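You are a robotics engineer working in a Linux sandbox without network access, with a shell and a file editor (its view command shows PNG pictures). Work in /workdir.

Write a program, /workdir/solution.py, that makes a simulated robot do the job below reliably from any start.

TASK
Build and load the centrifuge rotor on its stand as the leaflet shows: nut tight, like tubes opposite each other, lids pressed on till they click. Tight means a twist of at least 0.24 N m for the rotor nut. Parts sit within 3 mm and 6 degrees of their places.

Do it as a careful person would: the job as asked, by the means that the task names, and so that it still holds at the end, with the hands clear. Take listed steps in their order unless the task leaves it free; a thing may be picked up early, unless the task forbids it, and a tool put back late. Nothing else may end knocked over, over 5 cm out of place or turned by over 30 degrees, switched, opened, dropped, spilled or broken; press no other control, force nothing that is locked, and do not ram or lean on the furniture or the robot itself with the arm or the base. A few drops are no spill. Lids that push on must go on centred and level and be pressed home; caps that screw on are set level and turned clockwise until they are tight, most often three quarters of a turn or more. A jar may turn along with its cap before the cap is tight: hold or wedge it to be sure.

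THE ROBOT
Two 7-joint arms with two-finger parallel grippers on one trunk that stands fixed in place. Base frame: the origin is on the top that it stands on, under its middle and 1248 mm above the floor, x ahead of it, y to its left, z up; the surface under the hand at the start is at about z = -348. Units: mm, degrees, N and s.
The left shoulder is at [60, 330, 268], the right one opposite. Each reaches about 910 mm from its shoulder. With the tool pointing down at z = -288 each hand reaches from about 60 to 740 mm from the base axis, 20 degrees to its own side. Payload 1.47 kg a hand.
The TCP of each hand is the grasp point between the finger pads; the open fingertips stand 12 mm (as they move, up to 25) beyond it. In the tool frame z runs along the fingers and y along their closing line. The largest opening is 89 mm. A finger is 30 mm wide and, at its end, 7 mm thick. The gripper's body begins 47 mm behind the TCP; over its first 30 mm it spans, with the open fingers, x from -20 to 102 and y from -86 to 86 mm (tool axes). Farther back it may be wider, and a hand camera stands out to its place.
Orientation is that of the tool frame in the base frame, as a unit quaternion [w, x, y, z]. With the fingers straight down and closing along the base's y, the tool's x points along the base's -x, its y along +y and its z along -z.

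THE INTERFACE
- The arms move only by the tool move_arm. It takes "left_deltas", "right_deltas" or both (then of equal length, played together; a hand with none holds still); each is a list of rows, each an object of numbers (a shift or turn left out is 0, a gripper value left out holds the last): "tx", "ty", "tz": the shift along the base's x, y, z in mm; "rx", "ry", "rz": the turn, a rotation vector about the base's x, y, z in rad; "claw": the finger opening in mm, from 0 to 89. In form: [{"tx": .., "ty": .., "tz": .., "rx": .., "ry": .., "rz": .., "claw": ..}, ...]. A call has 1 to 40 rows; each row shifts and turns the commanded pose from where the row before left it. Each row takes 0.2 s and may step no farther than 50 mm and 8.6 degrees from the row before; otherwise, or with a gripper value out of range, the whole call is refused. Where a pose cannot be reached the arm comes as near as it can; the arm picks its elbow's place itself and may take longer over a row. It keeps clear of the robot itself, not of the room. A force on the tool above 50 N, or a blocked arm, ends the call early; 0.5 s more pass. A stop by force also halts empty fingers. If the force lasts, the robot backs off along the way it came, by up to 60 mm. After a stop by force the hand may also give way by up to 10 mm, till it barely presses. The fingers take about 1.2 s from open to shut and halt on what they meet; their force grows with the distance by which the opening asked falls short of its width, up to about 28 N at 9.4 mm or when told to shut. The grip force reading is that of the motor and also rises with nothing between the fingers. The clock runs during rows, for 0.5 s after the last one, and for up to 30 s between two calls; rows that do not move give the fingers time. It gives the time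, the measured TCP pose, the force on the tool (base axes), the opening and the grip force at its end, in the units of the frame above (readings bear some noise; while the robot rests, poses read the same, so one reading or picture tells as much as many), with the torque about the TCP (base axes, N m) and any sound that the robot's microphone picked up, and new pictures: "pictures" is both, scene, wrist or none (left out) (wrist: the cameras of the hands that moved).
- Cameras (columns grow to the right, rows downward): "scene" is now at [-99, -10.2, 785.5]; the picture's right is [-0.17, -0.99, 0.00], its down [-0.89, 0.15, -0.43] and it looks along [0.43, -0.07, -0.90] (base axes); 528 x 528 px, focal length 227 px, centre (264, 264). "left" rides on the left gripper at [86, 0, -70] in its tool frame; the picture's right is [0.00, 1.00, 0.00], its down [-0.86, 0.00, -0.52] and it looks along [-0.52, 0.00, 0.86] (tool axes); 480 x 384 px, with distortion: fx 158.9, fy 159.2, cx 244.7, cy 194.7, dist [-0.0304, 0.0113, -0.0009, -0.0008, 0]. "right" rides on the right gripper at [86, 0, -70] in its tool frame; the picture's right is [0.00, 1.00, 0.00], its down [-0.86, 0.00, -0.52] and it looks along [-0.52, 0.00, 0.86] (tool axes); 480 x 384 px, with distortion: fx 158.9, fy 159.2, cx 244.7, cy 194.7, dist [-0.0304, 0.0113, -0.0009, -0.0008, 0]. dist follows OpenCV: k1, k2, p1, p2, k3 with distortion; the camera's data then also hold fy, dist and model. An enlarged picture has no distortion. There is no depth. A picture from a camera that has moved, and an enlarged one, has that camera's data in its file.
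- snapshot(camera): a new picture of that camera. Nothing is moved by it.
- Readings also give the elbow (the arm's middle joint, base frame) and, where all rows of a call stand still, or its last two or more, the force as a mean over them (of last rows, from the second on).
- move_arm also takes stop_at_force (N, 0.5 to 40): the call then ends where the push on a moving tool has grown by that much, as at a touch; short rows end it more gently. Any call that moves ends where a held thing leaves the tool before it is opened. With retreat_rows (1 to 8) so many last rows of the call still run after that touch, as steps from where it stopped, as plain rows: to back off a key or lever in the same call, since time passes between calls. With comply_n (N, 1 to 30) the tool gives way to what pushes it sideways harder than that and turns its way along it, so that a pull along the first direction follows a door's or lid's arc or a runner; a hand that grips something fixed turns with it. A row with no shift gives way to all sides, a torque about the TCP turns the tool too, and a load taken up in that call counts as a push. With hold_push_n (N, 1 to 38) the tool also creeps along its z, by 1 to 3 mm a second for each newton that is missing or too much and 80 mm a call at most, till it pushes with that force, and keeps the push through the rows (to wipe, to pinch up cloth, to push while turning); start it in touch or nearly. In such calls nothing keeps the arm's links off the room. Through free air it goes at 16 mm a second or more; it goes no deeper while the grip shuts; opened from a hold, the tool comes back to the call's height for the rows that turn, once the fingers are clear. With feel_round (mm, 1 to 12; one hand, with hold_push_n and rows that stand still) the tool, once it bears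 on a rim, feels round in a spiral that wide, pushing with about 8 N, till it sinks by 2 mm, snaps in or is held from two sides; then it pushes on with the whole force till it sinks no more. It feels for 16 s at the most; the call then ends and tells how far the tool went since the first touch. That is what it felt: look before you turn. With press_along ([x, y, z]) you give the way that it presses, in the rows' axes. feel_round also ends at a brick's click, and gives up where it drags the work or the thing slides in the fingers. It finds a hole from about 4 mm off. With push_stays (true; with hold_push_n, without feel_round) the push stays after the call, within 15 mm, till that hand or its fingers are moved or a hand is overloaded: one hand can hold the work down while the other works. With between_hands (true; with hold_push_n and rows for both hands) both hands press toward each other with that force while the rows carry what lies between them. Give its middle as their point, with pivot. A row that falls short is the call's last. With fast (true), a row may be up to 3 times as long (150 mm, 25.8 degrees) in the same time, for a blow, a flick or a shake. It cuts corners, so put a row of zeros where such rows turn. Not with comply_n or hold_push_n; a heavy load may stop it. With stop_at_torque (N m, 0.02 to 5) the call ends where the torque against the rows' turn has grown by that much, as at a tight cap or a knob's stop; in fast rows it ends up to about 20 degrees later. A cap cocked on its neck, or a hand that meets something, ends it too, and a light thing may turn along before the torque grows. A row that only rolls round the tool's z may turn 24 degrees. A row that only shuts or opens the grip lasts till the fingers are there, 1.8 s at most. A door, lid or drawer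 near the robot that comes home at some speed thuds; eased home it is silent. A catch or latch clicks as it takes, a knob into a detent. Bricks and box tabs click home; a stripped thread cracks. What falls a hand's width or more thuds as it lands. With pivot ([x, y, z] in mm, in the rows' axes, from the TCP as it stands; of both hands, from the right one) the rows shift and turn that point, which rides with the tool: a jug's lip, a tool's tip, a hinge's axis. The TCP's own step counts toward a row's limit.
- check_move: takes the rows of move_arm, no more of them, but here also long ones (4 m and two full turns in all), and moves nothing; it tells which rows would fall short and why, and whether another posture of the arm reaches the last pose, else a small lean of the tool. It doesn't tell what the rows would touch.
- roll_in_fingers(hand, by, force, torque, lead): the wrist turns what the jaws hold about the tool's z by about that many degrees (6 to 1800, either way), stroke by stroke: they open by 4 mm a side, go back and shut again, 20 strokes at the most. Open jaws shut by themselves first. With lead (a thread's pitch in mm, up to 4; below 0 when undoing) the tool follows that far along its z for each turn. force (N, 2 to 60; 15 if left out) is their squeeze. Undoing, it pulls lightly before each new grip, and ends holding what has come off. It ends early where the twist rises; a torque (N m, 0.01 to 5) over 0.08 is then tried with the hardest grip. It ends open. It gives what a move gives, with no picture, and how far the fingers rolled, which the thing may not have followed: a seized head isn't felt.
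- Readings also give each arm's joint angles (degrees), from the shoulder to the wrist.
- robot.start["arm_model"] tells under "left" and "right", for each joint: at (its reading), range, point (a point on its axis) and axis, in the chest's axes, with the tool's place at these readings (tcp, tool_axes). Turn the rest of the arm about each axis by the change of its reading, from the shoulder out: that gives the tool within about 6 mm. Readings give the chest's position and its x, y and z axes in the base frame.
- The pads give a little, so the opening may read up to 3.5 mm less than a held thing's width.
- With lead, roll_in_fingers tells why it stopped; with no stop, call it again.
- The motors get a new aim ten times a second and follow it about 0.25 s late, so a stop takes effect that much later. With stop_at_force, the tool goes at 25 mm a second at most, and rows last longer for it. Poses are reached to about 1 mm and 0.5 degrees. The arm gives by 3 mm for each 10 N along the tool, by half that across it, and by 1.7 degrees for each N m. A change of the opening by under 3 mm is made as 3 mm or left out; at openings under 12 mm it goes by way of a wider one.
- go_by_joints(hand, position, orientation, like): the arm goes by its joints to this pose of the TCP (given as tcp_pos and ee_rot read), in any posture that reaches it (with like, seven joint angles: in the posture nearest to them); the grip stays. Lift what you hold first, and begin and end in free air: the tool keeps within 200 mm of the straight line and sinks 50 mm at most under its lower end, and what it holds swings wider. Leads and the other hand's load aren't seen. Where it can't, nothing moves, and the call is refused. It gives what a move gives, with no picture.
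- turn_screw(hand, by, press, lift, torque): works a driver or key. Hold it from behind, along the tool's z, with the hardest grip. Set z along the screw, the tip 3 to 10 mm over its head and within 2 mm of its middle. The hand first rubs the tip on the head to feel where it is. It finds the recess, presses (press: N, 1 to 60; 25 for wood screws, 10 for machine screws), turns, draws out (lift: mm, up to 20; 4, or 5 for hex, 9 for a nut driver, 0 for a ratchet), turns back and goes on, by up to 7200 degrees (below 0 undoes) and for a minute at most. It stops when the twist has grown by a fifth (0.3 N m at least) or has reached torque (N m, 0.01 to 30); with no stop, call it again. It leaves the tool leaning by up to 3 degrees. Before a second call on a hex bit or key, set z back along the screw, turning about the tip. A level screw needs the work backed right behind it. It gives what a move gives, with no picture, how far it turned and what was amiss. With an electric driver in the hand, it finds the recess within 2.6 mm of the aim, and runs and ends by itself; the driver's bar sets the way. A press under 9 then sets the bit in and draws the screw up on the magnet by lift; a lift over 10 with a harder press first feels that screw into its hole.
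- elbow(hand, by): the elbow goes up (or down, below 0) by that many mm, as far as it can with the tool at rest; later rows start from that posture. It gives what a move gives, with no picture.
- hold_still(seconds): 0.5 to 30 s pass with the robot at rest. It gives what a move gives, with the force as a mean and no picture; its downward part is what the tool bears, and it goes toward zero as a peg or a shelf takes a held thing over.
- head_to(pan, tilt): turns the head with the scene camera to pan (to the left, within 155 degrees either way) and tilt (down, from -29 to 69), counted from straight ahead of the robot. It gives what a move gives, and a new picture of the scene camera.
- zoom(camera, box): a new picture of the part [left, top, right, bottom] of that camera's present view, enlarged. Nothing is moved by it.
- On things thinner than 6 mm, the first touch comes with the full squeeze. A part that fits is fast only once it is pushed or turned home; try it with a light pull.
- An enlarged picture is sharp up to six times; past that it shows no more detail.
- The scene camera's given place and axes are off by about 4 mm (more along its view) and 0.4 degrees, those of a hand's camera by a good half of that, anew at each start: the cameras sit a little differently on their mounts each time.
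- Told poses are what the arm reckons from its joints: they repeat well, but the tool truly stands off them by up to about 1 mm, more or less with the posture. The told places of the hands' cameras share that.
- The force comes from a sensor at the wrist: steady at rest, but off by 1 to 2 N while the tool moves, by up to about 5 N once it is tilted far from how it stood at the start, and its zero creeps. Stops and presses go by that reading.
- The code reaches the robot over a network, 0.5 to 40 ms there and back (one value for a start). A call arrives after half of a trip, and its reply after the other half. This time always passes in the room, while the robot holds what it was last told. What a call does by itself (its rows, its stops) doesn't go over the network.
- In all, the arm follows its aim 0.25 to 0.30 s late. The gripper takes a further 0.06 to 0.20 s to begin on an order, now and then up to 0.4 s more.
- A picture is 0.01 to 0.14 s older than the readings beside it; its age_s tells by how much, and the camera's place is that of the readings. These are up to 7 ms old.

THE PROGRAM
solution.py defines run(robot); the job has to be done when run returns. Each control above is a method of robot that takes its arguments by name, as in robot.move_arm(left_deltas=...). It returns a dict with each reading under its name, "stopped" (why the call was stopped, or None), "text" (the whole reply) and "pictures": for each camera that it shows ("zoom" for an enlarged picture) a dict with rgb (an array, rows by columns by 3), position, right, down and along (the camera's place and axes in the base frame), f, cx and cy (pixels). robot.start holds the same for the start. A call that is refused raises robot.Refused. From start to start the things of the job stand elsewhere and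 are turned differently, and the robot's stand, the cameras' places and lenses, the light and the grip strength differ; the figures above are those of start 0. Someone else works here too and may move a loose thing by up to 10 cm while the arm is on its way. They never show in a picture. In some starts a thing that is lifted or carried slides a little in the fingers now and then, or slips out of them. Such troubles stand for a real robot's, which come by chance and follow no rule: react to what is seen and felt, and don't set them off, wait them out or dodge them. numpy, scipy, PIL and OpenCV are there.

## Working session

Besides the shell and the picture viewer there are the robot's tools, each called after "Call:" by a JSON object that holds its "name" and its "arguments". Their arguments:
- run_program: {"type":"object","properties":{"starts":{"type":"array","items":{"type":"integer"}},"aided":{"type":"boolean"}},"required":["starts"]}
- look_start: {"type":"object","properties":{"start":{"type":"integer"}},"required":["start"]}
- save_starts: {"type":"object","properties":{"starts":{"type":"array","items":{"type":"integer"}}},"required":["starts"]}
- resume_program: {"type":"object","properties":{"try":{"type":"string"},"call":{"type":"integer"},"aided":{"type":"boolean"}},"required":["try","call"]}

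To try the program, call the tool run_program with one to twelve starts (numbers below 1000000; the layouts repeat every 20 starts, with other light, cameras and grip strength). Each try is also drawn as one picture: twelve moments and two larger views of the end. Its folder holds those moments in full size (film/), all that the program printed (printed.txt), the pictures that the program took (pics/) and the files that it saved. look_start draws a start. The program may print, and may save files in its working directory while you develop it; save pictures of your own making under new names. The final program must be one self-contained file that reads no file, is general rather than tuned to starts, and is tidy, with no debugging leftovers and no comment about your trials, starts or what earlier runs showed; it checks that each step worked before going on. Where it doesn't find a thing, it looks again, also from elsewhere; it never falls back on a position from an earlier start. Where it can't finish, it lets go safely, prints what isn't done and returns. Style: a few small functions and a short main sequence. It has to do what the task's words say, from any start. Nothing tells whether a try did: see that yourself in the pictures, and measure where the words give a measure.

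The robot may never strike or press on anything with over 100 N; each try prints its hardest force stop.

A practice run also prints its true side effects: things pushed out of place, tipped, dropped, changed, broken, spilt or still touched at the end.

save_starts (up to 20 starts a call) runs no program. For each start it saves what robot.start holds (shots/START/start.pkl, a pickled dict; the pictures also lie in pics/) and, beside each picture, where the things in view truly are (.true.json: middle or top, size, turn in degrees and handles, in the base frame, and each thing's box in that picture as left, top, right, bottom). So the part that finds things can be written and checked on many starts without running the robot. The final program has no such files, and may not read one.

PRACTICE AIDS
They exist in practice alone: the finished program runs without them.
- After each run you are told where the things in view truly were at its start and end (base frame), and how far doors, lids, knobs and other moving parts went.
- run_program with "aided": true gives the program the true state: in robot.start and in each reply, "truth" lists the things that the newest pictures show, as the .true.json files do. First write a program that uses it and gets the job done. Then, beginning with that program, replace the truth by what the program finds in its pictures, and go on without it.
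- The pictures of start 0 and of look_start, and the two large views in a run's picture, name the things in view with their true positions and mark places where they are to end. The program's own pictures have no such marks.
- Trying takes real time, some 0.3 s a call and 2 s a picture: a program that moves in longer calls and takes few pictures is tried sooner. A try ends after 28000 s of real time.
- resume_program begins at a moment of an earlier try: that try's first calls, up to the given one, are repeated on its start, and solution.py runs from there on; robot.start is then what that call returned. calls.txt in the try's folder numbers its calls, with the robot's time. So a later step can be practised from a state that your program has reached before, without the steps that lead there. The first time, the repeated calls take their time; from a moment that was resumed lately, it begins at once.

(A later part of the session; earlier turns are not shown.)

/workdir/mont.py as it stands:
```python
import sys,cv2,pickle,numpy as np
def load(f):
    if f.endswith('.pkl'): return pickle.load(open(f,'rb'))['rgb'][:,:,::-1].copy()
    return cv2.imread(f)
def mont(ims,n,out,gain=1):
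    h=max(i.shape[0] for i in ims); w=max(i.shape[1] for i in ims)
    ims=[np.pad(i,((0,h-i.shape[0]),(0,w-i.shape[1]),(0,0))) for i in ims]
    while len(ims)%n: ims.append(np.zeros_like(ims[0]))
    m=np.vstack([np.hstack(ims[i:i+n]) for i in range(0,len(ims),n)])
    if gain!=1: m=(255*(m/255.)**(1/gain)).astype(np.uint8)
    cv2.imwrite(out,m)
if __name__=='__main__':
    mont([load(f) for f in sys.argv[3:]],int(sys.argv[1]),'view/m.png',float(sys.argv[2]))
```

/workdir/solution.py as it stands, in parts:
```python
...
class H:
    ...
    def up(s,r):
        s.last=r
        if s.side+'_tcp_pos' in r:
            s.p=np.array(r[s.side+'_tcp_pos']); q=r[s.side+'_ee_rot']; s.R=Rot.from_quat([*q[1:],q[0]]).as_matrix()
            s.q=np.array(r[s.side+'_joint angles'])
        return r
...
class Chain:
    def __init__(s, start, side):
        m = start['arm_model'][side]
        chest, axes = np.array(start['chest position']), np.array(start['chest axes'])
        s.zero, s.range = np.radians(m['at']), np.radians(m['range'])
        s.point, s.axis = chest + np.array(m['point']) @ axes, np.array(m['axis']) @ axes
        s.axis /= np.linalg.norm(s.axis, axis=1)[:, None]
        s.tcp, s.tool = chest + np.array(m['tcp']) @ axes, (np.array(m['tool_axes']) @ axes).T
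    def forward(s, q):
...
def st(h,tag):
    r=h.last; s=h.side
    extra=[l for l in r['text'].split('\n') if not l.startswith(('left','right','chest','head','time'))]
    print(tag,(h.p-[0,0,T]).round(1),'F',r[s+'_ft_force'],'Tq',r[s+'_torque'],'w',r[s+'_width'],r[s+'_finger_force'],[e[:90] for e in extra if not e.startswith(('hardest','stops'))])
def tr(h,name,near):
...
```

```bash
cd /workdir
ls runs; cd runs; python3 ../mont.py 4 1.3 008_start0/yoke_hov.pkl 008_start0/nut_hov.pkl 008_start0/b0_hov.pkl 008_start0/b1_post.pkl 010_start0/a1_hov.pkl 010_start0/t1_hov.pkl 010_start0/t3_hov.pkl 010_start0/t3_post.pkl 010_start0/l0_hov.pkl 010_start0/l0_post.pkl 010_start0/t2_pre.pkl 009_start0/b3_pre.pkl 2>&1; cd ..; python3 mont.py 4 1.3 runs/008_start0/{yoke_hov,nut_hov,b0_hov,b1_post}.pkl runs/010_start0/{a1_hov,t1_hov,t3_hov,t3_post,l0_hov,l0_post,t2_pre}.pkl runs/009_start0/b3_pre.pkl
```

```text
002_start1
003_start1
005_start0
006_start0
007_start0
008_start0
009_start0
010_start0
```

View /workdir/view/m.png

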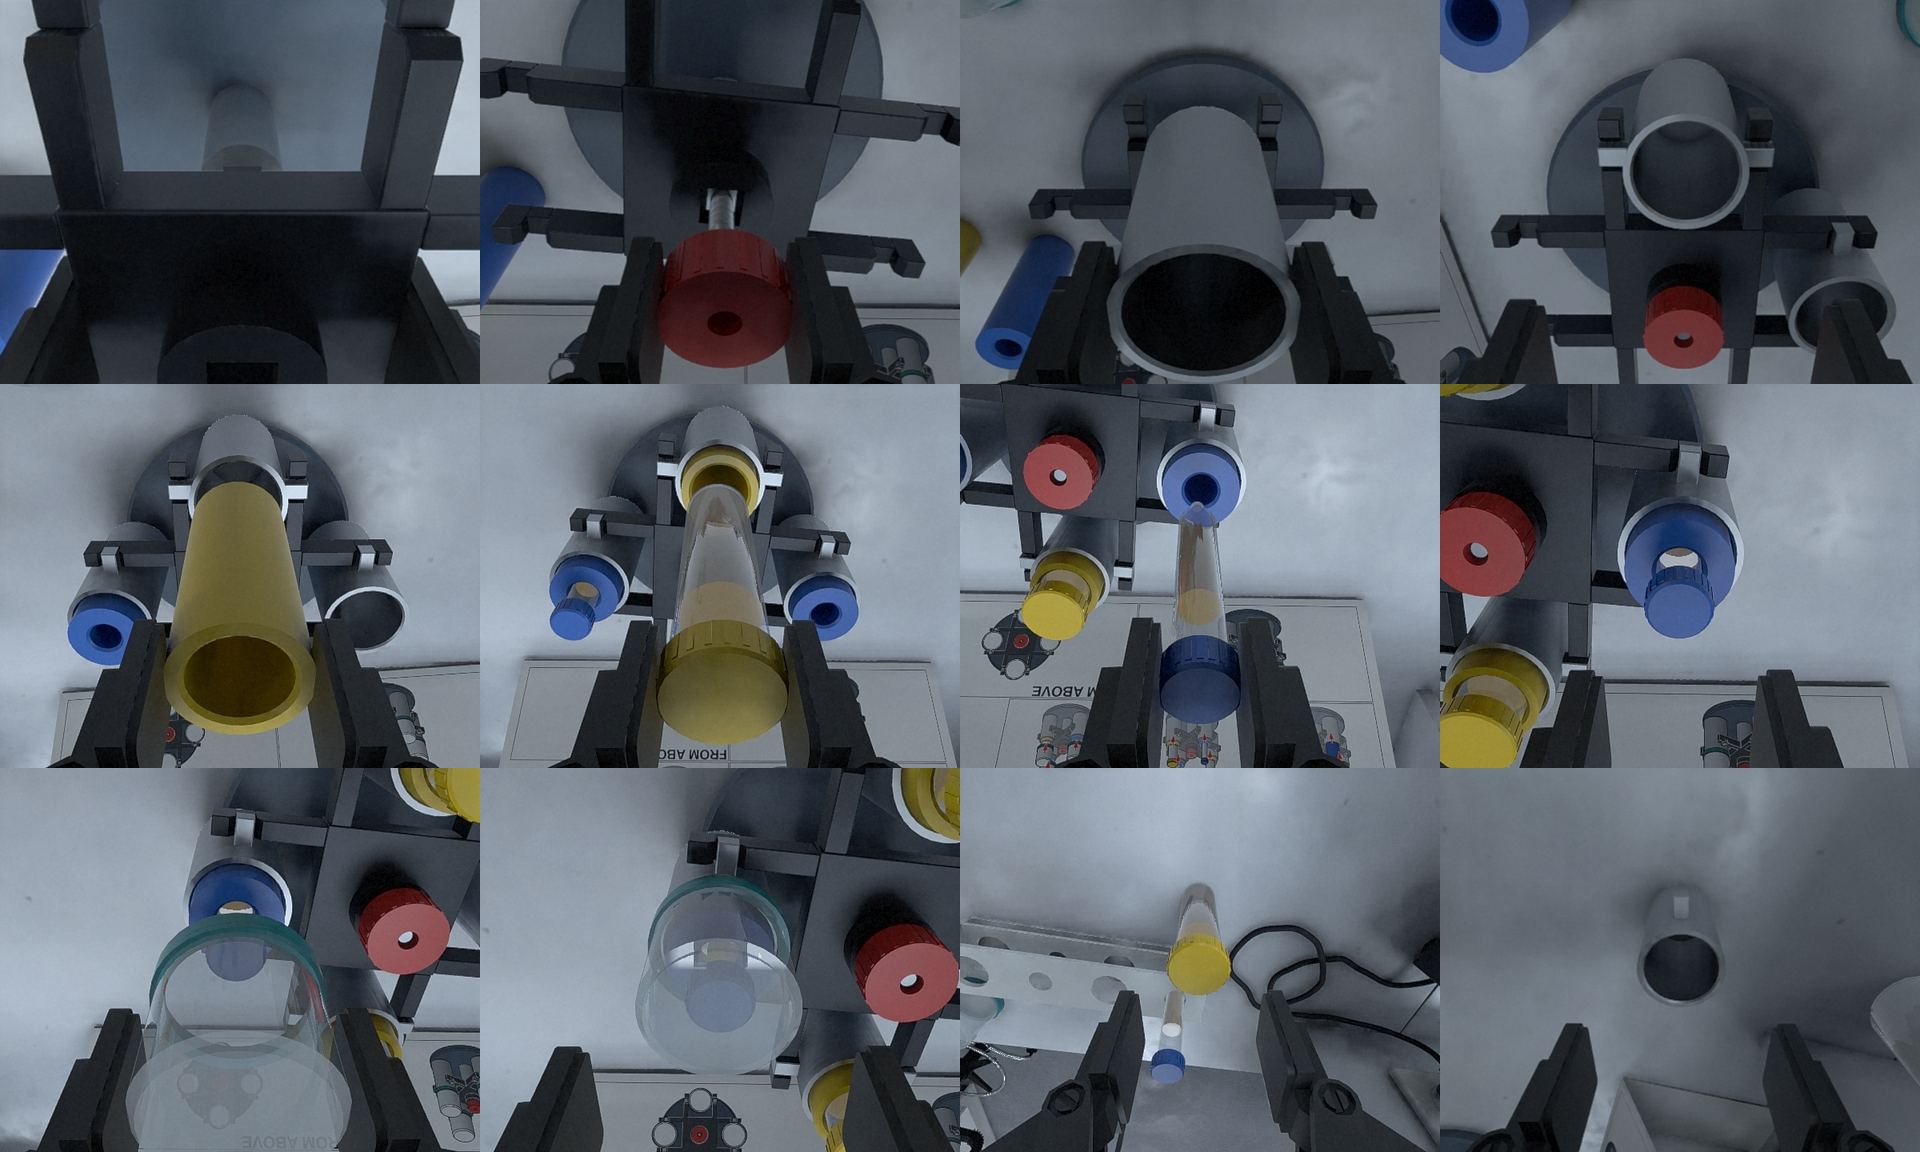

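```bash
cd /workdir
mkdir -p src dev; cat > src/a_geometry.py <<'E'
"""Builds and loads the swing-out centrifuge rotor: yoke, nut, buckets, adapters, tubes, lids.

Lengths are in mm. Poses are 4 x 4 matrices in the base frame. A part's frame has its origin in
the middle of the part's foot and its z along the part's axis.
"""
from dataclasses import dataclass, field

import cv2
import numpy as np
from scipy.optimize import least_squares
from scipy.spatial.transform import Rotation

X, Y, Z = np.eye(3)


class Setback(Exception):
    """A step did not work out; it may be tried again."""


# ---------------------------------------------------------------- poses

def frame(rotation=np.eye(3), position=(0, 0, 0)):
    pose = np.eye(4)
    pose[:3, :3], pose[:3, 3] = rotation, position
    return pose


def shift(x=0, y=0, z=0):
    return frame(position=(x, y, z))


def turn(axis, degrees):
    return frame(Rotation.from_rotvec(np.asarray(axis) * degrees, degrees=True).as_matrix())


def twist(values):
    """The pose made of a shift (three values) and a rotation vector in degrees (three more)."""
    return frame(Rotation.from_rotvec(values[3:], degrees=True).as_matrix(), values[:3])


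def pointing_down(yaw, lean=0):
    """Tool axes with the camera toward `yaw`, leaning about the closing line."""
    return turn(Z, yaw) @ turn(X, 180) @ turn(Y, lean)


def apply(pose, points):
    return np.asarray(points, float) @ pose[:3, :3].T + pose[:3, 3]


def at(pose, position):
    return frame(pose[:3, :3], position)


def angle(a, b):
    return np.degrees(np.arccos(np.clip(a @ b, -1, 1)))


def apart(a, b):
    """Distance between two poses as seen from above."""
    return np.linalg.norm(a[:2, 3] - b[:2, 3])


inverse = np.linalg.inv


E
cat > src/d_arm.py <<'E'
# ---------------------------------------------------------------- the arms

OPEN = 89
TRAVEL_HEIGHT = 295


def finger_reach(opening):
    """How far the fingertips stand beyond the TCP; the fingers swing on links."""
    return np.sqrt(57 ** 2 - (opening / 2 - 7) ** 2) - 32


def hand_spheres(opening):
    """Spheres (x, y, z, radius) in the tool frame that cover the hand."""
    tip, pad = finger_reach(opening), opening / 2
    half = [(x, pad + 3.5, tip - 4.5, 4.5) for x in (-11, 0, 11)]
    half += [(x, pad + 7, tip - z, 9) for x in (-7, 7) for z in (17, 29, 41)]
    half += [(0, pad + 22, tip - 56, 13), (0, pad + 34, tip - 70, 13), (0, 30, -100, 36)]
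    half += [(x, y, -62, 15) for x in (-16, 16) for y in (12, 38)]
    middle = [(90, 0, -82, 22), (55, 0, -105, 14), (-42, 0, -103, 28)]
    wrist = [(0, 0, -z, 42) for z in (150, 190, 230, 265)]
    return np.array(half + [(x, -y, z, r) for x, y, z, r in half] + middle + wrist)


@dataclass
class Room:
    """The bench, the shelf beside it and the robot's own columns."""
    bench: float
    edge: float
    free_side: int
    shelf_top: float
    columns: list

    def gaps(self, centres, radii, posts=()):
        """Clearance of sphere sets from the shelf and from upright posts (x, y, radius, top)."""
        def from_corner(beside, above):
            return np.hypot(beside.clip(0), above.clip(0)) + np.maximum(beside, above).clip(max=0)
        x, y, z = np.moveaxis(centres, -1, 0)
        found = [from_corner(self.free_side * (x - self.edge), z - self.shelf_top)]
        found += [from_corner(np.hypot(x - px, y - py) - r, z - top) for px, py, r, top in posts]
        return (np.array(found) - radii).min(-1)


class Chain:
    """Kinematics of one arm, for many postures (rows of joint angles in radians) at once."""

    def __init__(self, start, side):
        model = start["arm_model"][side]
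        chest = frame(np.array(start["chest axes"]).T, start["chest position"])
        self.zero, self.limits = np.radians(model["at"]), np.radians(model["range"]).T
        self.points = apply(chest, model["point"])
        axes = np.array(model["axis"]) @ chest[:3, :3].T
        self.axes = axes / np.linalg.norm(axes, axis=1, keepdims=True)
        self.tool = chest @ frame(np.array(model["tool_axes"]).T, model["tcp"])

    def forward(self, joints):
        """Tool poses, and a point and a direction for each joint's axis."""
        pose = np.tile(np.eye(4), (len(joints), 1, 1))
        points, axes = [], []
        for point, axis, change in zip(self.points, self.axes, (joints - self.zero).T):
            points.append(pose[:, :3, :3] @ point + pose[:, :3, 3])
            axes.append(pose[:, :3, :3] @ axis)
            cross, change = np.cross(np.eye(3), axis), change[:, None, None]
            pose[:, :3, :3] @= np.eye(3) + np.sin(change) * cross + (1 - np.cos(change)) * (cross @ cross)
            pose[:, :3, 3] = points[-1] - pose[:, :3, :3] @ point
        return pose @ self.tool, np.stack(points, 1), np.stack(axes, 1)

    def solve(self, poses, joints):
        """Postures near `joints` for the poses, and which of them reach."""
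        joints = np.array(joints, float)
        poses = np.broadcast_to(poses, (len(joints), 4, 4))
        todo = np.arange(len(joints))
        for _ in range(30):
            tool, points, axes = self.forward(joints[todo])
            off = Rotation.from_matrix(poses[todo, :3, :3] @ tool[:, :3, :3].transpose(0, 2, 1))
            miss = np.hstack([poses[todo, :3, 3] - tool[:, :3, 3], 300 * off.as_rotvec()])
            rates = np.concatenate([np.cross(axes, tool[:, None, :3, 3] - points), 300 * axes], 2)
            square = rates.transpose(0, 2, 1) @ rates + 100 * np.eye(6)
            step = (rates @ np.linalg.solve(square, miss[..., None]))[..., 0]
            step /= np.maximum(1, np.abs(step).max(1, keepdims=True) / 0.4)
            joints[todo] = np.clip(joints[todo] + step, self.limits[0] + 0.1, self.limits[1] - 0.1)
            todo = todo[np.abs(miss).max(1) > 1]
            if not len(todo):
                break
        return joints, ~np.isin(np.arange(len(joints)), todo)

    def seeds(self, pose):
        """Elbow-up postures toward the pose, with the forearm rolled by various amounts."""
        first, last = self.axes[0, 2], self.forward(np.zeros((1, 7)))[2][0, 6, 2]
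        way = pose[:2, 3] - self.points[0, :2]
        heading = np.arctan2(way[1], way[0])
        roll = np.radians([0, 80, -80, 155, -155])
        seeds = np.tile(np.radians([0., 35, 0, 125, 0, 20, 0]), (len(roll), 1))
        seeds[:, 0], seeds[:, 4] = heading * np.sign(first), roll
        yaw = np.arctan2(pose[1, 0], pose[0, 0])
        seeds[:, 6] = (np.sign(last) * (yaw - heading) - roll + np.pi) % (2 * np.pi) - np.pi
        return seeds

    def forearm_spheres(self, joints):
        _, points, axes = self.forward(joints)
        wrist, across = points[:, 5], axes[:, 5]
        back = axes[:, 4] * np.sign(((points[:, 3] - wrist) * axes[:, 4]).sum(1))[:, None]
        return np.stack([wrist + a * across + b * back for a, b in FOREARM[:, :2]], 1), FOREARM[:, 2]

    def strain(self, joints):
        """How awkward postures are: near the joints' ends, stretched out or far from the arm's plane."""
        room = np.minimum(joints - self.limits[0], self.limits[1] - joints)
        stretched = (np.radians(50) - joints[:, 3]).clip(0)
        return (60 * (0.35 - room).clip(0) ** 2).sum(1) + 60 * stretched ** 2 + joints[:, [2, 4]] ** 2 @ [1, 0.25]


FOREARM = np.array([(-30, 0, 50), (30, 0, 50), (-25, 60, 48), (25, 60, 48), (0, 130, 55), (0, 200, 55)], float)


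class Arm:
    def __init__(self, robot, side):
        self.robot, self.side, self.chain = robot, side, Chain(robot.start, side)
        self.room = self.held = None
        self.note(robot.start)
        picture = robot.start["pictures"][side]
        self.mount = inverse(self.pose) @ camera_pose(picture)
        self.lens, self.size = (picture["f"], picture["cx"], picture["cy"]), picture["rgb"].shape[1::-1]
        self.correction = np.eye(4)

    def note(self, reply):
        w, x, y, z = reply[self.side + "_ee_rot"]
        self.pose = frame(Rotation.from_quat([x, y, z, w]).as_matrix(), reply[self.side + "_tcp_pos"])
        self.joints = np.radians(reply[self.side + "_joint angles"])
        self.opening = reply[self.side + "_width"]
        self.force, self.torque = (np.array(reply[self.side + name]) for name in ("_ft_force", "_torque"))
        self.reply = reply
        return reply

    def rows(self, rows, **options):
        return self.note(self.robot.move_arm(**{self.side + "_deltas": rows}, **options))

    def move(self, pose, step=35, **options):
        """Goes straight to the pose. Returns why it stopped short, or None."""
        way = pose[:3, 3] - self.pose[:3, 3]
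        spin = Rotation.from_matrix(pose[:3, :3] @ self.pose[:3, :3].T).as_rotvec()
        count = int(max(np.linalg.norm(way) / step, np.linalg.norm(spin) / 0.12)) + 1
        row = dict(zip(("tx", "ty", "tz", "rx", "ry", "rz"), (np.r_[way, spin] / count).tolist()))
        for done in range(0, count, 40):
            if self.rows([row] * min(40, count - done), **options)["stopped"]:
                return self.reply["stopped"]

    def claw(self, opening):
        self.rows([{"claw": float(min(opening, OPEN))}, {}])

    def rise(self, height=TRAVEL_HEIGHT):
        missing = self.room.bench + height - self.pose[2, 3]
        if missing > 5:
            self.move(shift(z=missing) @ self.pose)

    def look(self, point, radius):
        """An enlarged picture of what lies within `radius` of the point."""
        box = zoom_box(self.pose @ self.mount, self.lens, self.size, point, radius)
        view = View(self.robot.zoom(camera=self.side, box=box)["pictures"]["zoom"], self.correction)
        view.blockers = [(self.pose, finger_solids(self.opening))]
        return view

    def clearance(self, joints):
        """Room between the shelf and the hand or forearm, for each posture."""
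        tools, hand = self.chain.forward(joints)[0], hand_spheres(OPEN)
        centres = hand[:, :3] @ tools[:, :3, :3].transpose(0, 2, 1) + tools[:, None, :3, 3]
        return np.minimum(self.room.gaps(centres, hand[:, 3], self.room.columns).min(0),
                          self.room.gaps(*self.chain.forearm_spheres(joints))[0] - 8)

    def postures(self, poses):
        """For each pose, several postures and their costs."""
        seeds = np.array([[self.joints, *self.chain.seeds(pose)] for pose in poses])
        joints, reached = self.chain.solve(np.repeat(poses, seeds.shape[1], 0), seeds.reshape(-1, 7))
        gap = self.clearance(joints)
        cost = self.chain.strain(joints) + ((30 - gap).clip(0) / 8) ** 2
        cost += 0.1 * ((joints - self.joints) ** 2).sum(1)
        return joints.reshape(seeds.shape), np.where(reached & (gap > 0), cost, np.inf).reshape(seeds.shape[:2])

    def leg(self, start, end):
        """Postures from one posture to another with the TCP on a straight line, or None."""
        ends = self.chain.forward(np.array([start, end]))[0]
        count = int(np.abs(end - start).max() / 0.15) + 2
        share = np.linspace(0, 1, count)[:, None]
        joints = start + share * (end - start)
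        poses = self.chain.forward(joints)[0]
        poses[:, :3, 3] = ends[0, :3, 3] + share * (ends[1, :3, 3] - ends[0, :3, 3])
        along = ends[0, :3, 2] + share * (ends[1, :3, 2] - ends[0, :3, 2])
        level = np.cross(poses[:, :3, 2], along / np.linalg.norm(along, axis=1, keepdims=True))
        poses[:, :3, :3] = Rotation.from_rotvec(level).as_matrix() @ poses[:, :3, :3]
        joints, reached = self.chain.solve(poses, joints)
        gaps = self.clearance(joints)
        smooth = np.abs(np.diff(joints, axis=0)).max() < 0.5
        return joints if reached.all() and smooth and gaps.min() > min(12, gaps[0] - 2, gaps[-1] - 2) else None

    def routes(self, goal):
        """Ways to the posture `goal`: the direct one, then ones that keep away from the shelf."""
        yield self.leg(self.joints, goal)
        ends = self.chain.forward(np.array([self.joints, goal]))[0]
        for lift in (0, 110):
            out = ends.copy()
            depth = self.room.free_side * (out[:, 0, 3] - self.room.edge)
            out[:, 0, 3] = self.room.edge + self.room.free_side * depth.clip(220, 300)
            out[:, 2, 3] += lift
            stops, reached = self.chain.solve(out, [self.joints, goal])
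            stops = [self.joints, *stops, goal]
            legs = [self.leg(a, b) for a, b in zip(stops, stops[1:])]
            yield np.vstack(legs) if reached.all() and all(leg is not None for leg in legs) else None

    def follow(self, route, pose):
        """Runs along the route in joint moves that are short enough to stay on it."""
        for joints, following in zip(route, [*route[1:], None]):
            if following is not None and (np.abs(following - self.joints) * ([1] * 6 + [0.4])).max() < 0.6:
                continue
            goal = pose if following is None else self.chain.forward(joints[None])[0][0]
            x, y, z, w = Rotation.from_matrix(goal[:3, :3]).as_quat().tolist()
            reply = self.robot.go_by_joints(hand=self.side, position=goal[:3, 3].tolist(),
                                            orientation=[w, x, y, z], like=np.degrees(joints).tolist())
            if self.note(reply)["stopped"]:
                raise Setback(f"the {self.side} arm was stopped on its way: {reply['stopped']}")

    def travel(self, pose):
        """Goes over everything to a place above the pose, in a posture that can go down to it."""
        self.rise()
        above = at(pose, [*pose[:2, 3], max(pose[2, 3], self.room.bench + TRAVEL_HEIGHT)])
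        (options,), (costs,) = self.postures([pose])
        for goal in options[np.argsort(costs)][:np.isfinite(costs).sum()]:
            for share in (0.25, 0.5, 0.75, 1):
                between = at(pose, pose[:3, 3] + share * (above[:3, 3] - pose[:3, 3]))
                (goal,), (reached,) = self.chain.solve(between, [goal])
            for route in self.routes(goal) if reached else ():
                try:
                    if route is not None:
                        return self.follow(route, above)
                except self.robot.Refused:
                    break
        raise Setback(f"the {self.side} arm finds no way to {pose[:3, 3].round()}")

    def aim(self, point, distance, yaws, lean=0):
        """The easiest of some tool poses from which the camera looks at the point."""
        poses = [pointing_down(yaw, lean) for yaw in yaws]
        poses = [at(pose, point - apply(pose @ self.mount, distance * Z)) for pose in poses]
        costs = self.postures(poses)[1].min(1) + 0.2 * np.arange(len(poses))
        return poses[np.argmin(costs)]


E
cat > src/b_view.py <<'E'
def camera_pose(picture):
    return frame(np.column_stack([picture[name] for name in ("right", "down", "along")]), picture["position"])
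def zoom_box(camera, lens, size, point, radius):
    """The part of a camera's view that shows what lies within `radius` of the point."""
    (f, cx, cy), (x, y, z) = lens, apply(inverse(camera), point)
    half = np.array(size) / size[1] * np.clip(f * radius / z, size[1] / 12, size[1] / 2)
    middle = np.clip([cx + f * x / z, cy + f * y / z], half, size - half)
    return [*(middle - half).tolist(), *(middle + half).tolist()]
class View:
    def __init__(s,p,c): pass
def finger_solids(o): return []
E
cat > build.py <<'E'
import sys,glob
s=''.join(open(f).read() for f in sorted(glob.glob('/workdir/src/*.py')))
open('/workdir/core.py','w').write(s)
for f in sys.argv[1:]: s+='\n\n'+open(f).read()
open('/workdir/solution.py','w').write(s.rstrip('\n')+'\n')
E
python3 build.py; cat > t_plan.py <<'E'
from core import *
import pickle,json,time
np.set_printoptions(suppress=True,precision=1,linewidth=200)
def things(s):
    th={}
    for c in ['scene','left','right']:
        for t in json.load(open(f'shots/{s}/pics/000_{c}.true.json'))['things']: th[(t['name'],tuple(t['centre']))]=t
    return list(th.values())
class Fake:
    Refused=KeyError
    def __init__(s,n): s.start=pickle.load(open(f'shots/{n}/start.pkl','rb'))
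if __name__=='__main__':
  for s in (0,1,14,19):
    rb=Fake(s); th=things(s); T=th[0]['foot_top_z'][0]
    for side in ('left','right'):
        a=Arm(rb,side); print(s,side,a.mount[:3,3],a.mount[:3,2].round(3)*100)
        a.room=Room(T,512,-1,400,[(60,330,75,330),(60,-330,75,330),(0,0,50,900)]) if s==1 else Room(T,187 if s==19 else 137,1,0,[(60,330,75,330),(60,-330,75,330),(0,0,50,900)])
        for t in th:
            c=t['centre']
            if (c[1]>0)!=(side=='left') or (260<c[0]<600 and s!=1) or (s==1 and 150<c[0]<400): continue
            t0=time.time(); P=[at(pointing_down(y),[c[0],c[1],t['foot_top_z'][1]+8]) for y in range(-180,180,15)]
            q,cost=a.postures(P); i,j=np.unravel_index(cost.argmin(),cost.shape)
            print('  ',t['name'],c[:2],'yaw',-180+15*i,'cost %.1f'%cost.min(),'n',np.isfinite(cost.min(1)).sum(),np.degrees(q[i,j]).round(),'gap',a.clearance(q[i,j][None]),'%.2fs'%(time.time()-t0))
E
python3 t_plan.py
```

```text
0 left [ 85.8  -0.1 -70.5] [-51.4  -0.   85.8]
   wide culture tube [256.0, 280.0] yaw 105 cost 2.3 n 24 [ -26.   63.   17.  139. -143.   25. -127.] gap [30.2] 0.08s
0 right [ 87.    0.9 -70.2] [-51.4  -0.2  85.8]
   rotor bucket [241.0, -471.0] yaw 45 cost 2.4 n 21 [ -70.   80.   28.  141.   39.  -47. -139.] gap [20.8] 0.08s
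   rotor nut [621.0, -382.0] yaw 105 cost 0.4 n 24 [-12.  90.   7.  69. -20.  22. -99.] gap [289.2] 0.09s
1 left [ 85.5   0.  -70.2] [-51.8  -0.   85.6]
   rotor bucket [111.0, 225.0] yaw -180 cost inf n 0 [  57. -110.   22.  175.   20.  103. -128.] gap [-46.6] 0.10s
1 right [ 84.2  -0.4 -70. ] [-51.8  -0.   85.5]
   slim bore adapter [122.0, -228.0] yaw -180 cost inf n 0 [   7. -110.   51.  175.   52.  124.  169.] gap [-9.1] 0.09s
   slim bore adapter [457.0, -285.0] yaw -180 cost inf n 0 [-78. -15.  84. 141.  23.  43. 169.] gap [-15.] 0.08s
   bucket lid [138.0, -149.0] yaw 135 cost 4.4 n 5 [ -26.  -36.   73.  160. -128.  -46.   46.] gap [39.5] 0.10s
14 left [ 86.1   0.  -70.4] [-51.8  -0.   85.6]
   wide culture tube [257.0, 545.0] yaw -30 cost 1.8 n 24 [ -66.   65.   23.  138.   46.  -30. -128.] gap [45.3] 0.08s
   wide culture tube [636.0, 257.0] yaw -90 cost 0.9 n 24 [ 11.  73.  -4.  83.   8.  24. -88.] gap [332.9] 0.08s
   slim bore adapter [189.0, 333.0] yaw -180 cost inf n 0 [  31.   88.  -17.  153.  -19.  -62. -141.] gap [-60.] 0.09s
14 right [ 86.9   0.3 -69.9] [-51.7   0.1  85.6]
   rotor bucket [238.0, -436.0] yaw 0 cost 2.6 n 21 [   1.   67.  -13.  133.  148.   22. -154.] gap [31.] 0.09s
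   rotor bucket [628.0, -213.0] yaw 150 cost 0.2 n 24 [  11.   78.    1.   79.   -3.   23. -137.] gap [321.1] 0.05s
19 left [ 85.5   0.1 -70.1] [-51.8  -0.1  85.6]
   slim bore adapter [672.0, 246.0] yaw -135 cost 1.2 n 24 [  13.   83.   -6.   66.   12.   32. -133.] gap [286.1] 0.10s
19 right [ 84.   -0.5 -70. ] [-51.7  -0.1  85.6]
   rotor yoke [601.0, -125.0] yaw 135 cost 0.3 n 24 [  14.   90.    8.   66.  -20.   25. -103.] gap [237.3] 0.09s
   rotor bucket [631.0, -347.0] yaw 135 cost 0.2 n 24 [  -9.   77.    8.   81.  -19.   23. -125.] gap [276.4] 0.10s
```

```bash
cd /workdir
cat > src/b_view.py <<'E'
# ---------------------------------------------------------------- the parts' shapes

def cylinder(radius, foot, top):
    return np.array([-radius, -radius, foot, radius, radius, top, 1.0])


def block(xs, ys, zs):
    return np.array([min(xs), min(ys), min(zs), max(xs), max(ys), max(zs), 0.0])


def yoke_solids():
    prongs = [((s * a, s * b), (t * 26.5, t * 35), (0, top))
              for s in (-1, 1) for t in (-1, 1) for a, b, top in ((36, 65.5, 16), (65.5, 77.5, 8), (77.5, 87, 16))]
    return [block((-36, 36), (-36, 36), (0, 16)), cylinder(18, 16, 28),
            *(block(x, y, z) for x, y, z in prongs), *(block(y, x, z) for x, y, z in prongs)]


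def finger_solids(opening):
    tip, pad = finger_reach(opening), opening / 2
    fingers = [block((-17, 17), (s * (pad - 1), s * (pad + thick)), (-50, tip - back))
               for s in (-1, 1) for thick, back in ((9, -1), (17, 8), (48, 38))]
    return [*fingers, block((-30, 30), (-55, 55), (-150, -46))]


@dataclass(eq=False)
class Shape:
    """A kind of part: what it looks like and how it is held."""
    name: str
    height: float
    radius: float
    solids: list
    clear: list = ()
    rings: list = ()
    paint: list = ()
    symmetry: float = 0
    width: float = 0
    hold: float = 0


STAND = Shape("stand", 128, 85, [cylinder(85, 0, 10), cylinder(16, 10, 84), block((-7, 7), (-7, 7), (84, 106)),
                                 cylinder(4, 110, 128)], symmetry=90)
YOKE = Shape("yoke", 28, 94, yoke_solids(), paint=[("dark", 0, 34, 16)], symmetry=90, width=72, hold=3)
NUT = Shape("nut", 20, 17, [cylinder(17, 0, 20)], rings=[(4.2, 20)], paint=[("red", 6, 15, 20)], width=34, hold=4)
BUCKET = Shape("bucket", 88, 24, [cylinder(24, 0, 88), block((-4, 4), (24, 36), (64, 72)),
                                  block((-4, 4), (-24, -36), (64, 72))],
               rings=[(21.5, 88)], paint=[("dark", 0, 19, 88)], symmetry=180, width=48, hold=74.5)
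SLIM_ADAPTER = Shape("slim adapter", 96, 20, [cylinder(20, 0, 96)], rings=[(10.2, 96), (8.7, 94.5)],
                     paint=[("blue", 11, 18, 96)], width=40, hold=86.5)
WIDE_ADAPTER = Shape("wide adapter", 96, 20, [cylinder(20, 0, 96)], rings=[(16.2, 96), (14.7, 94.5)],
                     paint=[("yellow", 0, 18, 96)], width=40, hold=86.5)
SLIM_TUBE = Shape("slim tube", 119, 11, [cylinder(11, 108, 119)], clear=[cylinder(8, 22, 108)],
                  paint=[("blue", 0, 9, 119)], width=22, hold=103)
WIDE_TUBE = Shape("wide tube", 115, 17, [cylinder(17, 104, 115)], clear=[cylinder(14, 0, 104)],
                  paint=[("yellow", 0, 15, 115)], width=34, hold=99)
LID = Shape("lid", 53, 27, [], clear=[cylinder(27, 0, 6), cylinder(25.5, 6, 53)], rings=[(22.5, 6)],
            paint=[("teal", 24, 27, 3)], width=51, hold=28)


def line(start, end, spacing=3):
    start, end = np.array(start, float), np.array(end, float)
    count = int(np.linalg.norm(end - start) / spacing) + 1
    points = start + (np.arange(count)[:, None] + 0.5) / count * (end - start)
    return np.hstack([points, np.tile((end - start) / np.linalg.norm(end - start), (count, 1))])


def ring(radius, height):
    a = np.linspace(0, 2 * np.pi, int(np.clip(2.5 * radius, 20, 100)), endpoint=False)
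    return np.column_stack([radius * np.cos(a), radius * np.sin(a), height + 0 * a, -np.sin(a), np.cos(a), 0 * a])


@cache
def creases(shape):
    """Points (and directions) along the edges that don't depend on where the shape is seen from."""
    found = [ring(*r) for r in shape.rings]
    for solid in (*shape.solids, *shape.clear):
        if solid[6]:
            found += [ring(solid[3], solid[2]), ring(solid[3], solid[5])]
        else:
            corners = list(product(*solid[:6].reshape(2, 3).T))
            found += [line(corners[i], corners[i | bit], 4) for i in range(8) for bit in (1, 2, 4) if not i & bit]
    return np.vstack(found)


def outline(shape, eye):
    """All edges of a shape as seen from `eye`, in the shape's frame."""
    found, bearing = [creases(shape)], np.arctan2(eye[1], eye[0])
    for solid in (*shape.solids, *shape.clear):
        radius = solid[3]
        if solid[6] and np.hypot(*eye[:2]) > radius:
            for a in bearing + np.arccos(radius / np.hypot(*eye[:2])) * np.array([-1, 1]):
                x, y = radius * np.cos(a), radius * np.sin(a)
                found.append(line((x, y, solid[2]), (x, y, solid[5])))
    return np.vstack(found)


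def hidden(points, eye, solids):
    """Which points have one of the solids between them and the eye."""
    if not len(solids):
        return np.zeros(len(points), bool)
    solids, way = np.array(solids)[:, None], eye - points
    way = way / np.linalg.norm(way, axis=1, keepdims=True) + 1e-9
    a, b = (solids[..., :3] - points) / way, (solids[..., 3:6] - points) / way
    enter, leave = np.minimum(a, b).max(2).clip(0), np.maximum(a, b).min(2)
    flat = (way[:, :2] ** 2).sum(1)
    nearest = -(points[:, :2] * way[:, :2]).sum(1) / flat
    half = np.sqrt((nearest ** 2 - ((points[:, :2] ** 2).sum(1) - solids[..., 3] ** 2) / flat).clip(0))
    half = np.where(solids[..., 6], half, np.inf)
    return (np.minimum(leave, nearest + half) - np.maximum(enter, nearest - half) > 1).any(0)


# ---------------------------------------------------------------- pictures

def camera_pose(picture):
    return frame(np.column_stack([picture[name] for name in ("right", "down", "along")]), picture["position"])


def zoom_box(camera, lens, size, point, radius):
    """The part of a camera's view that shows what lies within `radius` of the point."""
    (f, cx, cy), (x, y, z) = lens, apply(inverse(camera), point)
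    half = np.array(size) / size[1] * np.clip(f * radius / z, size[1] / 12, size[1] / 2)
    middle = np.clip([cx + f * x / z, cy + f * y / z], half, size - half)
    return [*(middle - half).tolist(), *(middle + half).tolist()]


def sample(image, pixels):
    pixels = pixels.astype(np.float32)
    return cv2.remap(image, pixels[..., 0], pixels[..., 1], cv2.INTER_LINEAR, borderMode=cv2.BORDER_REPLICATE)


class View:
    """An undistorted picture, its camera, and the solids known to stand in the line of sight."""

    def __init__(self, picture, correction=np.eye(4)):
        self.told = camera_pose(picture)
        self.pose = self.told @ correction
        self.f, self.centre = picture["f"], np.array([picture["cx"], picture["cy"]]) - 0.5
        self.size = np.array(picture["rgb"].shape[1::-1])
        self.tone = np.log(cv2.GaussianBlur(picture["rgb"].astype(np.float32), (0, 0), 0.8) + 12)
        steps = np.linalg.norm(self.tone[:, 2:] - self.tone[:, :-2], axis=2) / 2
        self.noise = max(0.004, 1.3 * np.median(steps))
        self.blockers = []

    def project(self, points):
        local = apply(inverse(self.pose), points)
        return self.centre + self.f * local[..., :2] / local[..., 2:].clip(1)

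    def within(self, pixels):
        return ((pixels > 3) & (pixels < self.size - 4)).all(-1)

    def shows(self, points):
        seen = self.within(self.project(points))
        for pose, solids in self.blockers:
            back = inverse(pose)
            seen &= ~hidden(apply(back, points), apply(back, self.pose[:3, 3]), solids)
        return seen

    def edges(self, shape, pose):
        """The visible edge points of a shape at a pose, their pixels and the edges' normals there."""
        eye = apply(inverse(pose), self.pose[:3, 3])
        edges = outline(shape, eye)
        edges = edges[~hidden(edges[:, :3], eye, shape.solids)]
        edges = edges[self.shows(apply(pose, edges[:, :3]))]
        points = apply(pose, edges[:, :3])
        pixels = self.project(points)
        along = self.project(apply(pose, edges[:, :3] + 0.1 * edges[:, 3:])) - pixels
        return points, pixels, along[:, ::-1] * [1, -1] / (np.linalg.norm(along, axis=1, keepdims=True) + 1e-9)

    def contrast(self, pixels, normals, reach):
        """Edge strength at each pixel offset from -reach to reach along the normals."""
        lines = pixels[:, None] + np.arange(-reach - 1, reach + 2)[:, None] * normals[:, None]
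        along = (normals[:, ::-1] * [1, -1])[:, None]
        tone = sum(sample(self.tone, lines + k * along) for k in (-2, 0, 2)) / 3
        return np.linalg.norm(tone[:, 2:] - tone[:, :-2], axis=2) / 2

    def ridges(self, pixels, normals, reach):
        """As `contrast`, but from 0 to 1 and only where the strength peaks."""
        strength = self.contrast(pixels, normals, reach + 3)
        peak = (strength[:, 3:-3] - (strength[:, :-6] + strength[:, 6:]) / 4 - 0.5 * self.noise).clip(0)
        return peak / (peak + 1.5 * self.noise) * (strength[:, 3:-3] / maximum_filter1d(strength + 1e-9, 3)[:, 3:-3]) ** 2

    def offsets(self, pixels, normals):
        """How far along the normals the nearest real edges lie, and how much to trust each."""
        strength = self.contrast(pixels, normals, 3)
        before, here, after = strength[:, :-2], strength[:, 1:-1], strength[:, 2:]
        trust = ((here >= before) & (here > after)) * (1 - 1.5 * self.noise / (here + 1e-9)).clip(0)
        fine = np.arange(-2, 3) + (after - before) / (4 * here - 2 * before - 2 * after).clip(1e-9)
        best = np.arange(len(pixels)), (trust / (1 + fine ** 2)).argmax(1)
        return fine[best].clip(-3, 3), trust[best]

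    def support(self, shape, pose):
        """The share of a shape's visible edges that the picture bears out, and their number."""
        _, pixels, normals = self.edges(shape, pose)
        if len(pixels) < 12:
            return 0, 0
        offsets, trust = self.offsets(pixels, normals)
        return (trust * np.exp(-offsets ** 2 / 2)).mean(), len(pixels)

    def fit(self, shape, pose, spread, pivot=None):
        """Moves a shape onto its edges in the picture.

        `spread` bounds the search: three shifts and three turns, in the axes of the frame `pivot`.
        """
        pivot = shift(*pose[:3, 3]) if pivot is None else pivot
        spread, moved = np.array(spread, float), np.zeros(6)

        def placed(values):
            return pivot @ twist(values * spread) @ inverse(pivot) @ pose

        for scale in (1, 0.3, 0, 0, 0):
            now = placed(moved)
            points, pixels, normals = self.edges(shape, now)
            if len(points) < 12:
                break
            nudged = [apply(placed(moved + 0.01 * unit) @ inverse(now), points) for unit in np.eye(6)]
            rates = np.array([((self.project(p) - pixels) * normals).sum(1) / 0.01 for p in nudged])
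            if scale:
                moved += scale * self.search(pixels, normals, scale * rates)
            else:
                offsets, trust = self.offsets(pixels, normals)
                weighted = rates * trust / (1 + (offsets / 0.7) ** 2)
                moved += np.linalg.solve(weighted @ rates.T + 4 * np.eye(6), weighted @ offsets - 4 * moved)
        return placed(moved)

    def search(self, pixels, normals, rates):
        """The mix of motions (each from -1 to 1) that brings the most points onto edges."""
        reach = int(min(np.linalg.norm(rates, axis=0).max() * 1.3, 90)) + 3
        ridges, rows = self.ridges(pixels, normals, reach), np.arange(len(pixels))
        random = np.random.default_rng(0)
        best, width = np.zeros((1, 6)), 1
        for slack in (1 + reach // 14, 1 + reach // 28, 1, 0):
            eased = gaussian_filter1d(maximum_filter1d(ridges, 2 * slack + 1), 0.5 + slack / 2)
            tries = np.vstack([best, best[np.arange(1500) % len(best)] + random.uniform(-width, width, (1500, 6))])
            tries *= np.abs(rates).max(1) > 1e-6
            scores = eased[rows, (tries @ rates + reach + 0.5).astype(int).clip(0, 2 * reach)].mean(1)
            best, width = tries[np.argsort(0.02 * (tries ** 2).sum(1) - scores)[:20]], width * 0.3
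        return best[0]

    def best_turn(self, shape, pose):
        """The pose, turned about its axis to where the edges fit best."""
        def evidence(turned):
            share, count = self.support(shape, turned)
            return (share - 0.15) * count
        return max((pose @ turn(Z, a) for a in np.arange(0, shape.symmetry, 2.5)), key=evidence)


E
python3 - <<'E'
import re
s=open('/workdir/src/a_geometry.py').read()
s=s.replace("from dataclasses import dataclass, field\n","from dataclasses import dataclass\nfrom functools import cache\nfrom itertools import product\n").replace("from scipy.optimize","from scipy.ndimage import gaussian_filter1d, maximum_filter1d\nfrom scipy.optimize")
open('/workdir/src/a_geometry.py','w').write(s)
s=open('/workdir/src/d_arm.py').read()
s=s.replace("(0, 30, -100, 36)]","(0, 20, -100, 35)]").replace("(-42, 0, -103, 28)]","(-40, 0, -92, 22), (-40, 0, -114, 22)]")
s=s.replace("joints[:, [2, 4]] ** 2 @ [1, 0.25]","joints[:, 2::2] ** 2 @ [1, 0.25, 0.1]")
open('/workdir/src/d_arm.py','w').write(s)
E
cat > dev/rec.py <<'E'
import pickle as _pk, time as _tm
class Rec:
    """dev: records pictures + truth, strips truth from replies."""
    def __init__(s, robot):
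        s.r=robot; s.Refused=robot.Refused; s.start=robot.start; s.log=[]; s.tag=''; s.state={}; s.n=0; s.t0=_tm.time()
    def __getattr__(s, name):
        f=getattr(s.r,name)
        def call(**k):
            r=f(**k); s.n+=1
            s.state.update({a:b for a,b in r.items() if a.startswith(('left_','right_','time'))})
            for cam,p in (r.get('pictures') or {}).items():
                p=dict(p); p['rgb']=cv2.imencode('.png',p['rgb'])[1]
                with open('rec.pkl','ab') as o: _pk.dump(dict(n=s.n,tag=s.tag,cam=k.get('camera',cam),pic=p,truth=r.get('truth'),state=dict(s.state)),o)
            return r
        return call
E
cat > dev/collect.py <<'E'
def run(robot):
    robot=Rec(robot); th=robot.start['truth']; S=[t for t in th if 'stand' in t['name']][0]; T=S['foot_top_z'][0]; S=np.array([*S['centre'][:2],T])
    cols=[(60,330,55,330),(60,-330,55,330),(0,0,45,900)]
    room=Room(T,512,-1,400,cols) if T>-100 else Room(T,187 if S[0]>518 else 137,1,0,cols)
    arms=[Arm(robot,s) for s in ('left','right')]; out=0 if room.free_side>0 else 180
    p=robot.start['pictures']['scene']; robot.tag='scene'
    robot.zoom(camera='scene',box=zoom_box(camera_pose(p),(p['f'],p['cx'],p['cy']),np.array([528,528]),S+40*Z,150))
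    for a in arms: a.room=room
    def park(a):
        sg=1 if a.side=='left' else -1
        a.travel(at(pointing_down(out+(0 if out==0 else -sg*90)),[room.edge+room.free_side*(300 if out==0 else 170),sg*(480 if out==0 else 520),T+380]))
    for a in arms: park(a)
    for a in arms:
        sg=1 if a.side=='left' else -1
        for k,(yaw,lean,d,off) in enumerate([(0,0,190,(0,0)),(-85,0,210,(0,0)),(85,0,210,(0,0)),(40,-18,200,(0,0)),(-40,18,230,(0,0)),(0,0,300,(0,0)),(20,0,190,(-55,0)),(-20,0,200,(0,90)),(-20,0,200,(0,-90))]):
            try:
                P=a.aim(S+90*Z,d,[out+yaw,out+yaw+20,out+yaw-20,out+yaw+180],lean); P=shift(*(pointing_down(out+yaw)[:3,:2]@off))@P
                a.travel(P); a.move(P); a.rows([{}]); robot.tag='cal'; a.look(S+95*Z,50 if k else 110)
            except Setback as e: print(k,e)
        for dx,dy in ((400,170),(400,440),(170,440),(170,170)):
            try:
                X_=np.array([room.edge+room.free_side*dx,S[1]+sg*dy,T+50])
                P=a.aim(X_,350,[out,out+sg*45,out-sg*45,out+sg*90,out-sg*90,out+180],15); a.travel(P); a.move(P); robot.tag='survey'; a.look(apply(P@a.mount,[0,-75,350]),230)
            except Setback as e: print(dx,dy,e)
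        mine=[t for t in th if (t['centre'][1]-S[1])*sg>50 and abs(t['centre'][0]-room.edge)>90]
        seen=[]
        for t in mine:
            if seen.count(t['name'])>=(4 if 'rotor bucket' in t['name'] else 1): continue
            seen.append(t['name'])
            try:
                Ps=[at(pointing_down(out+y),[*t['centre'][:2],T+175]) for y in np.random.uniform(-90,90,5)]
                P=Ps[np.argmin(a.postures(Ps)[1].min(1))]
                a.travel(P); a.move(P); robot.tag='close'; a.look(np.array(t['centre']),100)
            except Setback as e: print(t['name'],e)
        park(a)
    print('real',_tm.time()-robot.t0)
E
python3 build.py dev/rec.py dev/collect.py; python3 t_plan.py >/dev/null
```

```text
(no output)
```

Call:
{"name": "run_program", "arguments": {"starts": [1,14], "aided": true}}

```text
start 1: the program ran to its end; ended at 221 s after 200 calls; force stops 0; side effects: none; picture: runs/011_start1/film.png
truly, at the start (base frame, mm): rotor stand middle [186.0, -1.0, 64.0], turned -83.0 degrees; rotor yoke middle [257.0, 210.0, 14.0], turned -90.0 degrees; wide bore adapter middle [237.0, -336.0, 48.0], turned -176.0 degrees; wide culture tube middle [217.0, -488.0, 58.0], turned 121.0 degrees; rotor bucket middle [111.0, 225.0, 44.0], turned -119.0 degrees; slim bore adapter middle [122.0, -228.0, 48.0], turned 61.0 degrees; slim culture tube middle [274.0, -405.0, 65.0], turned -90.0 degrees; rotor bucket middle [370.0, 365.0, 44.0], turned 170.0 degrees; wide bore adapter middle [365.0, -329.0, 48.0], turned 27.0 degrees; wide culture tube middle [297.0, -492.0, 58.0], turned 29.0 degrees; rotor bucket middle [247.0, 407.0, 44.0], turned 5.0 degrees; slim bore adapter middle [457.0, -285.0, 48.0], turned -53.0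 degrees; slim culture tube middle [386.0, -405.0, 65.0], turned -90.0 degrees; rotor nut middle [349.0, 480.0, 10.0], turned -111.0 degrees; bucket lid middle [138.0, -149.0, 27.0], turned -75.0 degrees; bucket lid middle [208.0, -243.0, 27.0], turned 111.0 degrees
truly, at the end (base frame, mm): rotor stand middle [186.0, -1.0, 64.0], turned -83.0 degrees; rotor yoke middle [257.0, 210.0, 14.0], turned -90.0 degrees; wide bore adapter middle [237.0, -336.0, 48.0], turned -176.0 degrees; wide culture tube middle [217.0, -488.0, 58.0], turned 121.0 degrees; rotor bucket middle [111.0, 225.0, 44.0], turned -119.0 degrees; slim bore adapter middle [122.0, -228.0, 48.0], turned 61.0 degrees; slim culture tube middle [274.0, -405.0, 65.0], turned -90.0 degrees; rotor bucket middle [370.0, 365.0, 44.0], turned 170.0 degrees; wide bore adapter middle [365.0, -329.0, 48.0], turned 27.0 degrees; wide culture tube middle [297.0, -492.0, 58.0], turned 29.0 degrees; rotor bucket middle [247.0, 407.0, 44.0], turned 5.0 degrees; slim bore adapter middle [457.0, -285.0, 48.0], turned -53.0 degrees; slim culture tube middle [386.0, -405.0, 65.0], turned -90.0 degrees; rotor nut middle [349.0, 480.0, 10.0], turned -111.0 degrees; bucket lid middle [138.0, -149.0, 27.0], turned -75.0 degrees; bucket lid middle [208.0, -243.0, 27.0], turned 111.0 degrees
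rotor bucket the left arm finds no way to [111. 225. 175.]
real 228.5729923248291

start 14: the program ran to its end; ended at 215 s after 194 calls; force stops 0; side effects: none; picture: runs/011_start14/film.png
truly, at the start (base frame, mm): rotor stand middle [387.0, 43.0, -284.0], turned 89.0 degrees; rotor yoke middle [393.0, -160.0, -334.0], turned 90.0 degrees; rotor bucket middle [238.0, -436.0, -304.0], turned -61.0 degrees; wide bore adapter middle [519.0, 31.0, -300.0], turned -56.0 degrees; wide culture tube middle [257.0, 545.0, -290.0], turned 157.0 degrees; rotor bucket middle [526.0, -340.0, -304.0], turned 30.0 degrees; slim bore adapter middle [447.0, 312.0, -300.0], turned -96.0 degrees; slim culture tube middle [376.0, 455.0, -283.0], turned 90.0 degrees; rotor bucket middle [628.0, -213.0, -304.0], turned -58.0 degrees; wide bore adapter middle [261.0, 313.0, -300.0], turned -73.0 degrees; wide culture tube middle [636.0, 257.0, -290.0], turned 164.0 degrees; rotor bucket middle [338.0, -333.0, -304.0], turned 17.0 degrees; slim bore adapter middle [189.0, 333.0, -300.0], turned 36.0 degrees; slim culture tube middle [264.0, 455.0, -283.0], turned 90.0 degrees; rotor nut middle [539.0, -105.0, -338.0], turned -119.0 degrees; bucket lid middle [539.0, 122.0, -321.0], turned 137.0 degrees
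truly, at the end (base frame, mm): rotor stand middle [387.0, 43.0, -284.0], turned 89.0 degrees; rotor yoke middle [393.0, -160.0, -334.0], turned 90.0 degrees; rotor bucket middle [238.0, -436.0, -304.0], turned -61.0 degrees; wide bore adapter middle [519.0, 31.0, -300.0], turned -56.0 degrees; wide culture tube middle [257.0, 545.0, -290.0], turned 157.0 degrees; rotor bucket middle [526.0, -340.0, -304.0], turned 30.0 degrees; slim bore adapter middle [447.0, 312.0, -300.0], turned -96.0 degrees; slim culture tube middle [376.0, 455.0, -283.0], turned 90.0 degrees; rotor bucket middle [628.0, -213.0, -304.0], turned -58.0 degrees; wide bore adapter middle [261.0, 313.0, -300.0], turned -73.0 degrees; wide culture tube middle [636.0, 257.0, -290.0], turned 164.0 degrees; rotor bucket middle [338.0, -333.0, -304.0], turned 17.0 degrees; slim bore adapter middle [189.0, 333.0, -300.0], turned 36.0 degrees; slim culture tube middle [264.0, 455.0, -283.0], turned 90.0 degrees; rotor nut middle [539.0, -105.0, -338.0], turned -119.0 degrees; bucket lid middle [539.0, 122.0, -321.0], turned 137.0 degrees
bucket lid the left arm finds no way to [ 539.  122. -173.]
real 217.8660933971405
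```

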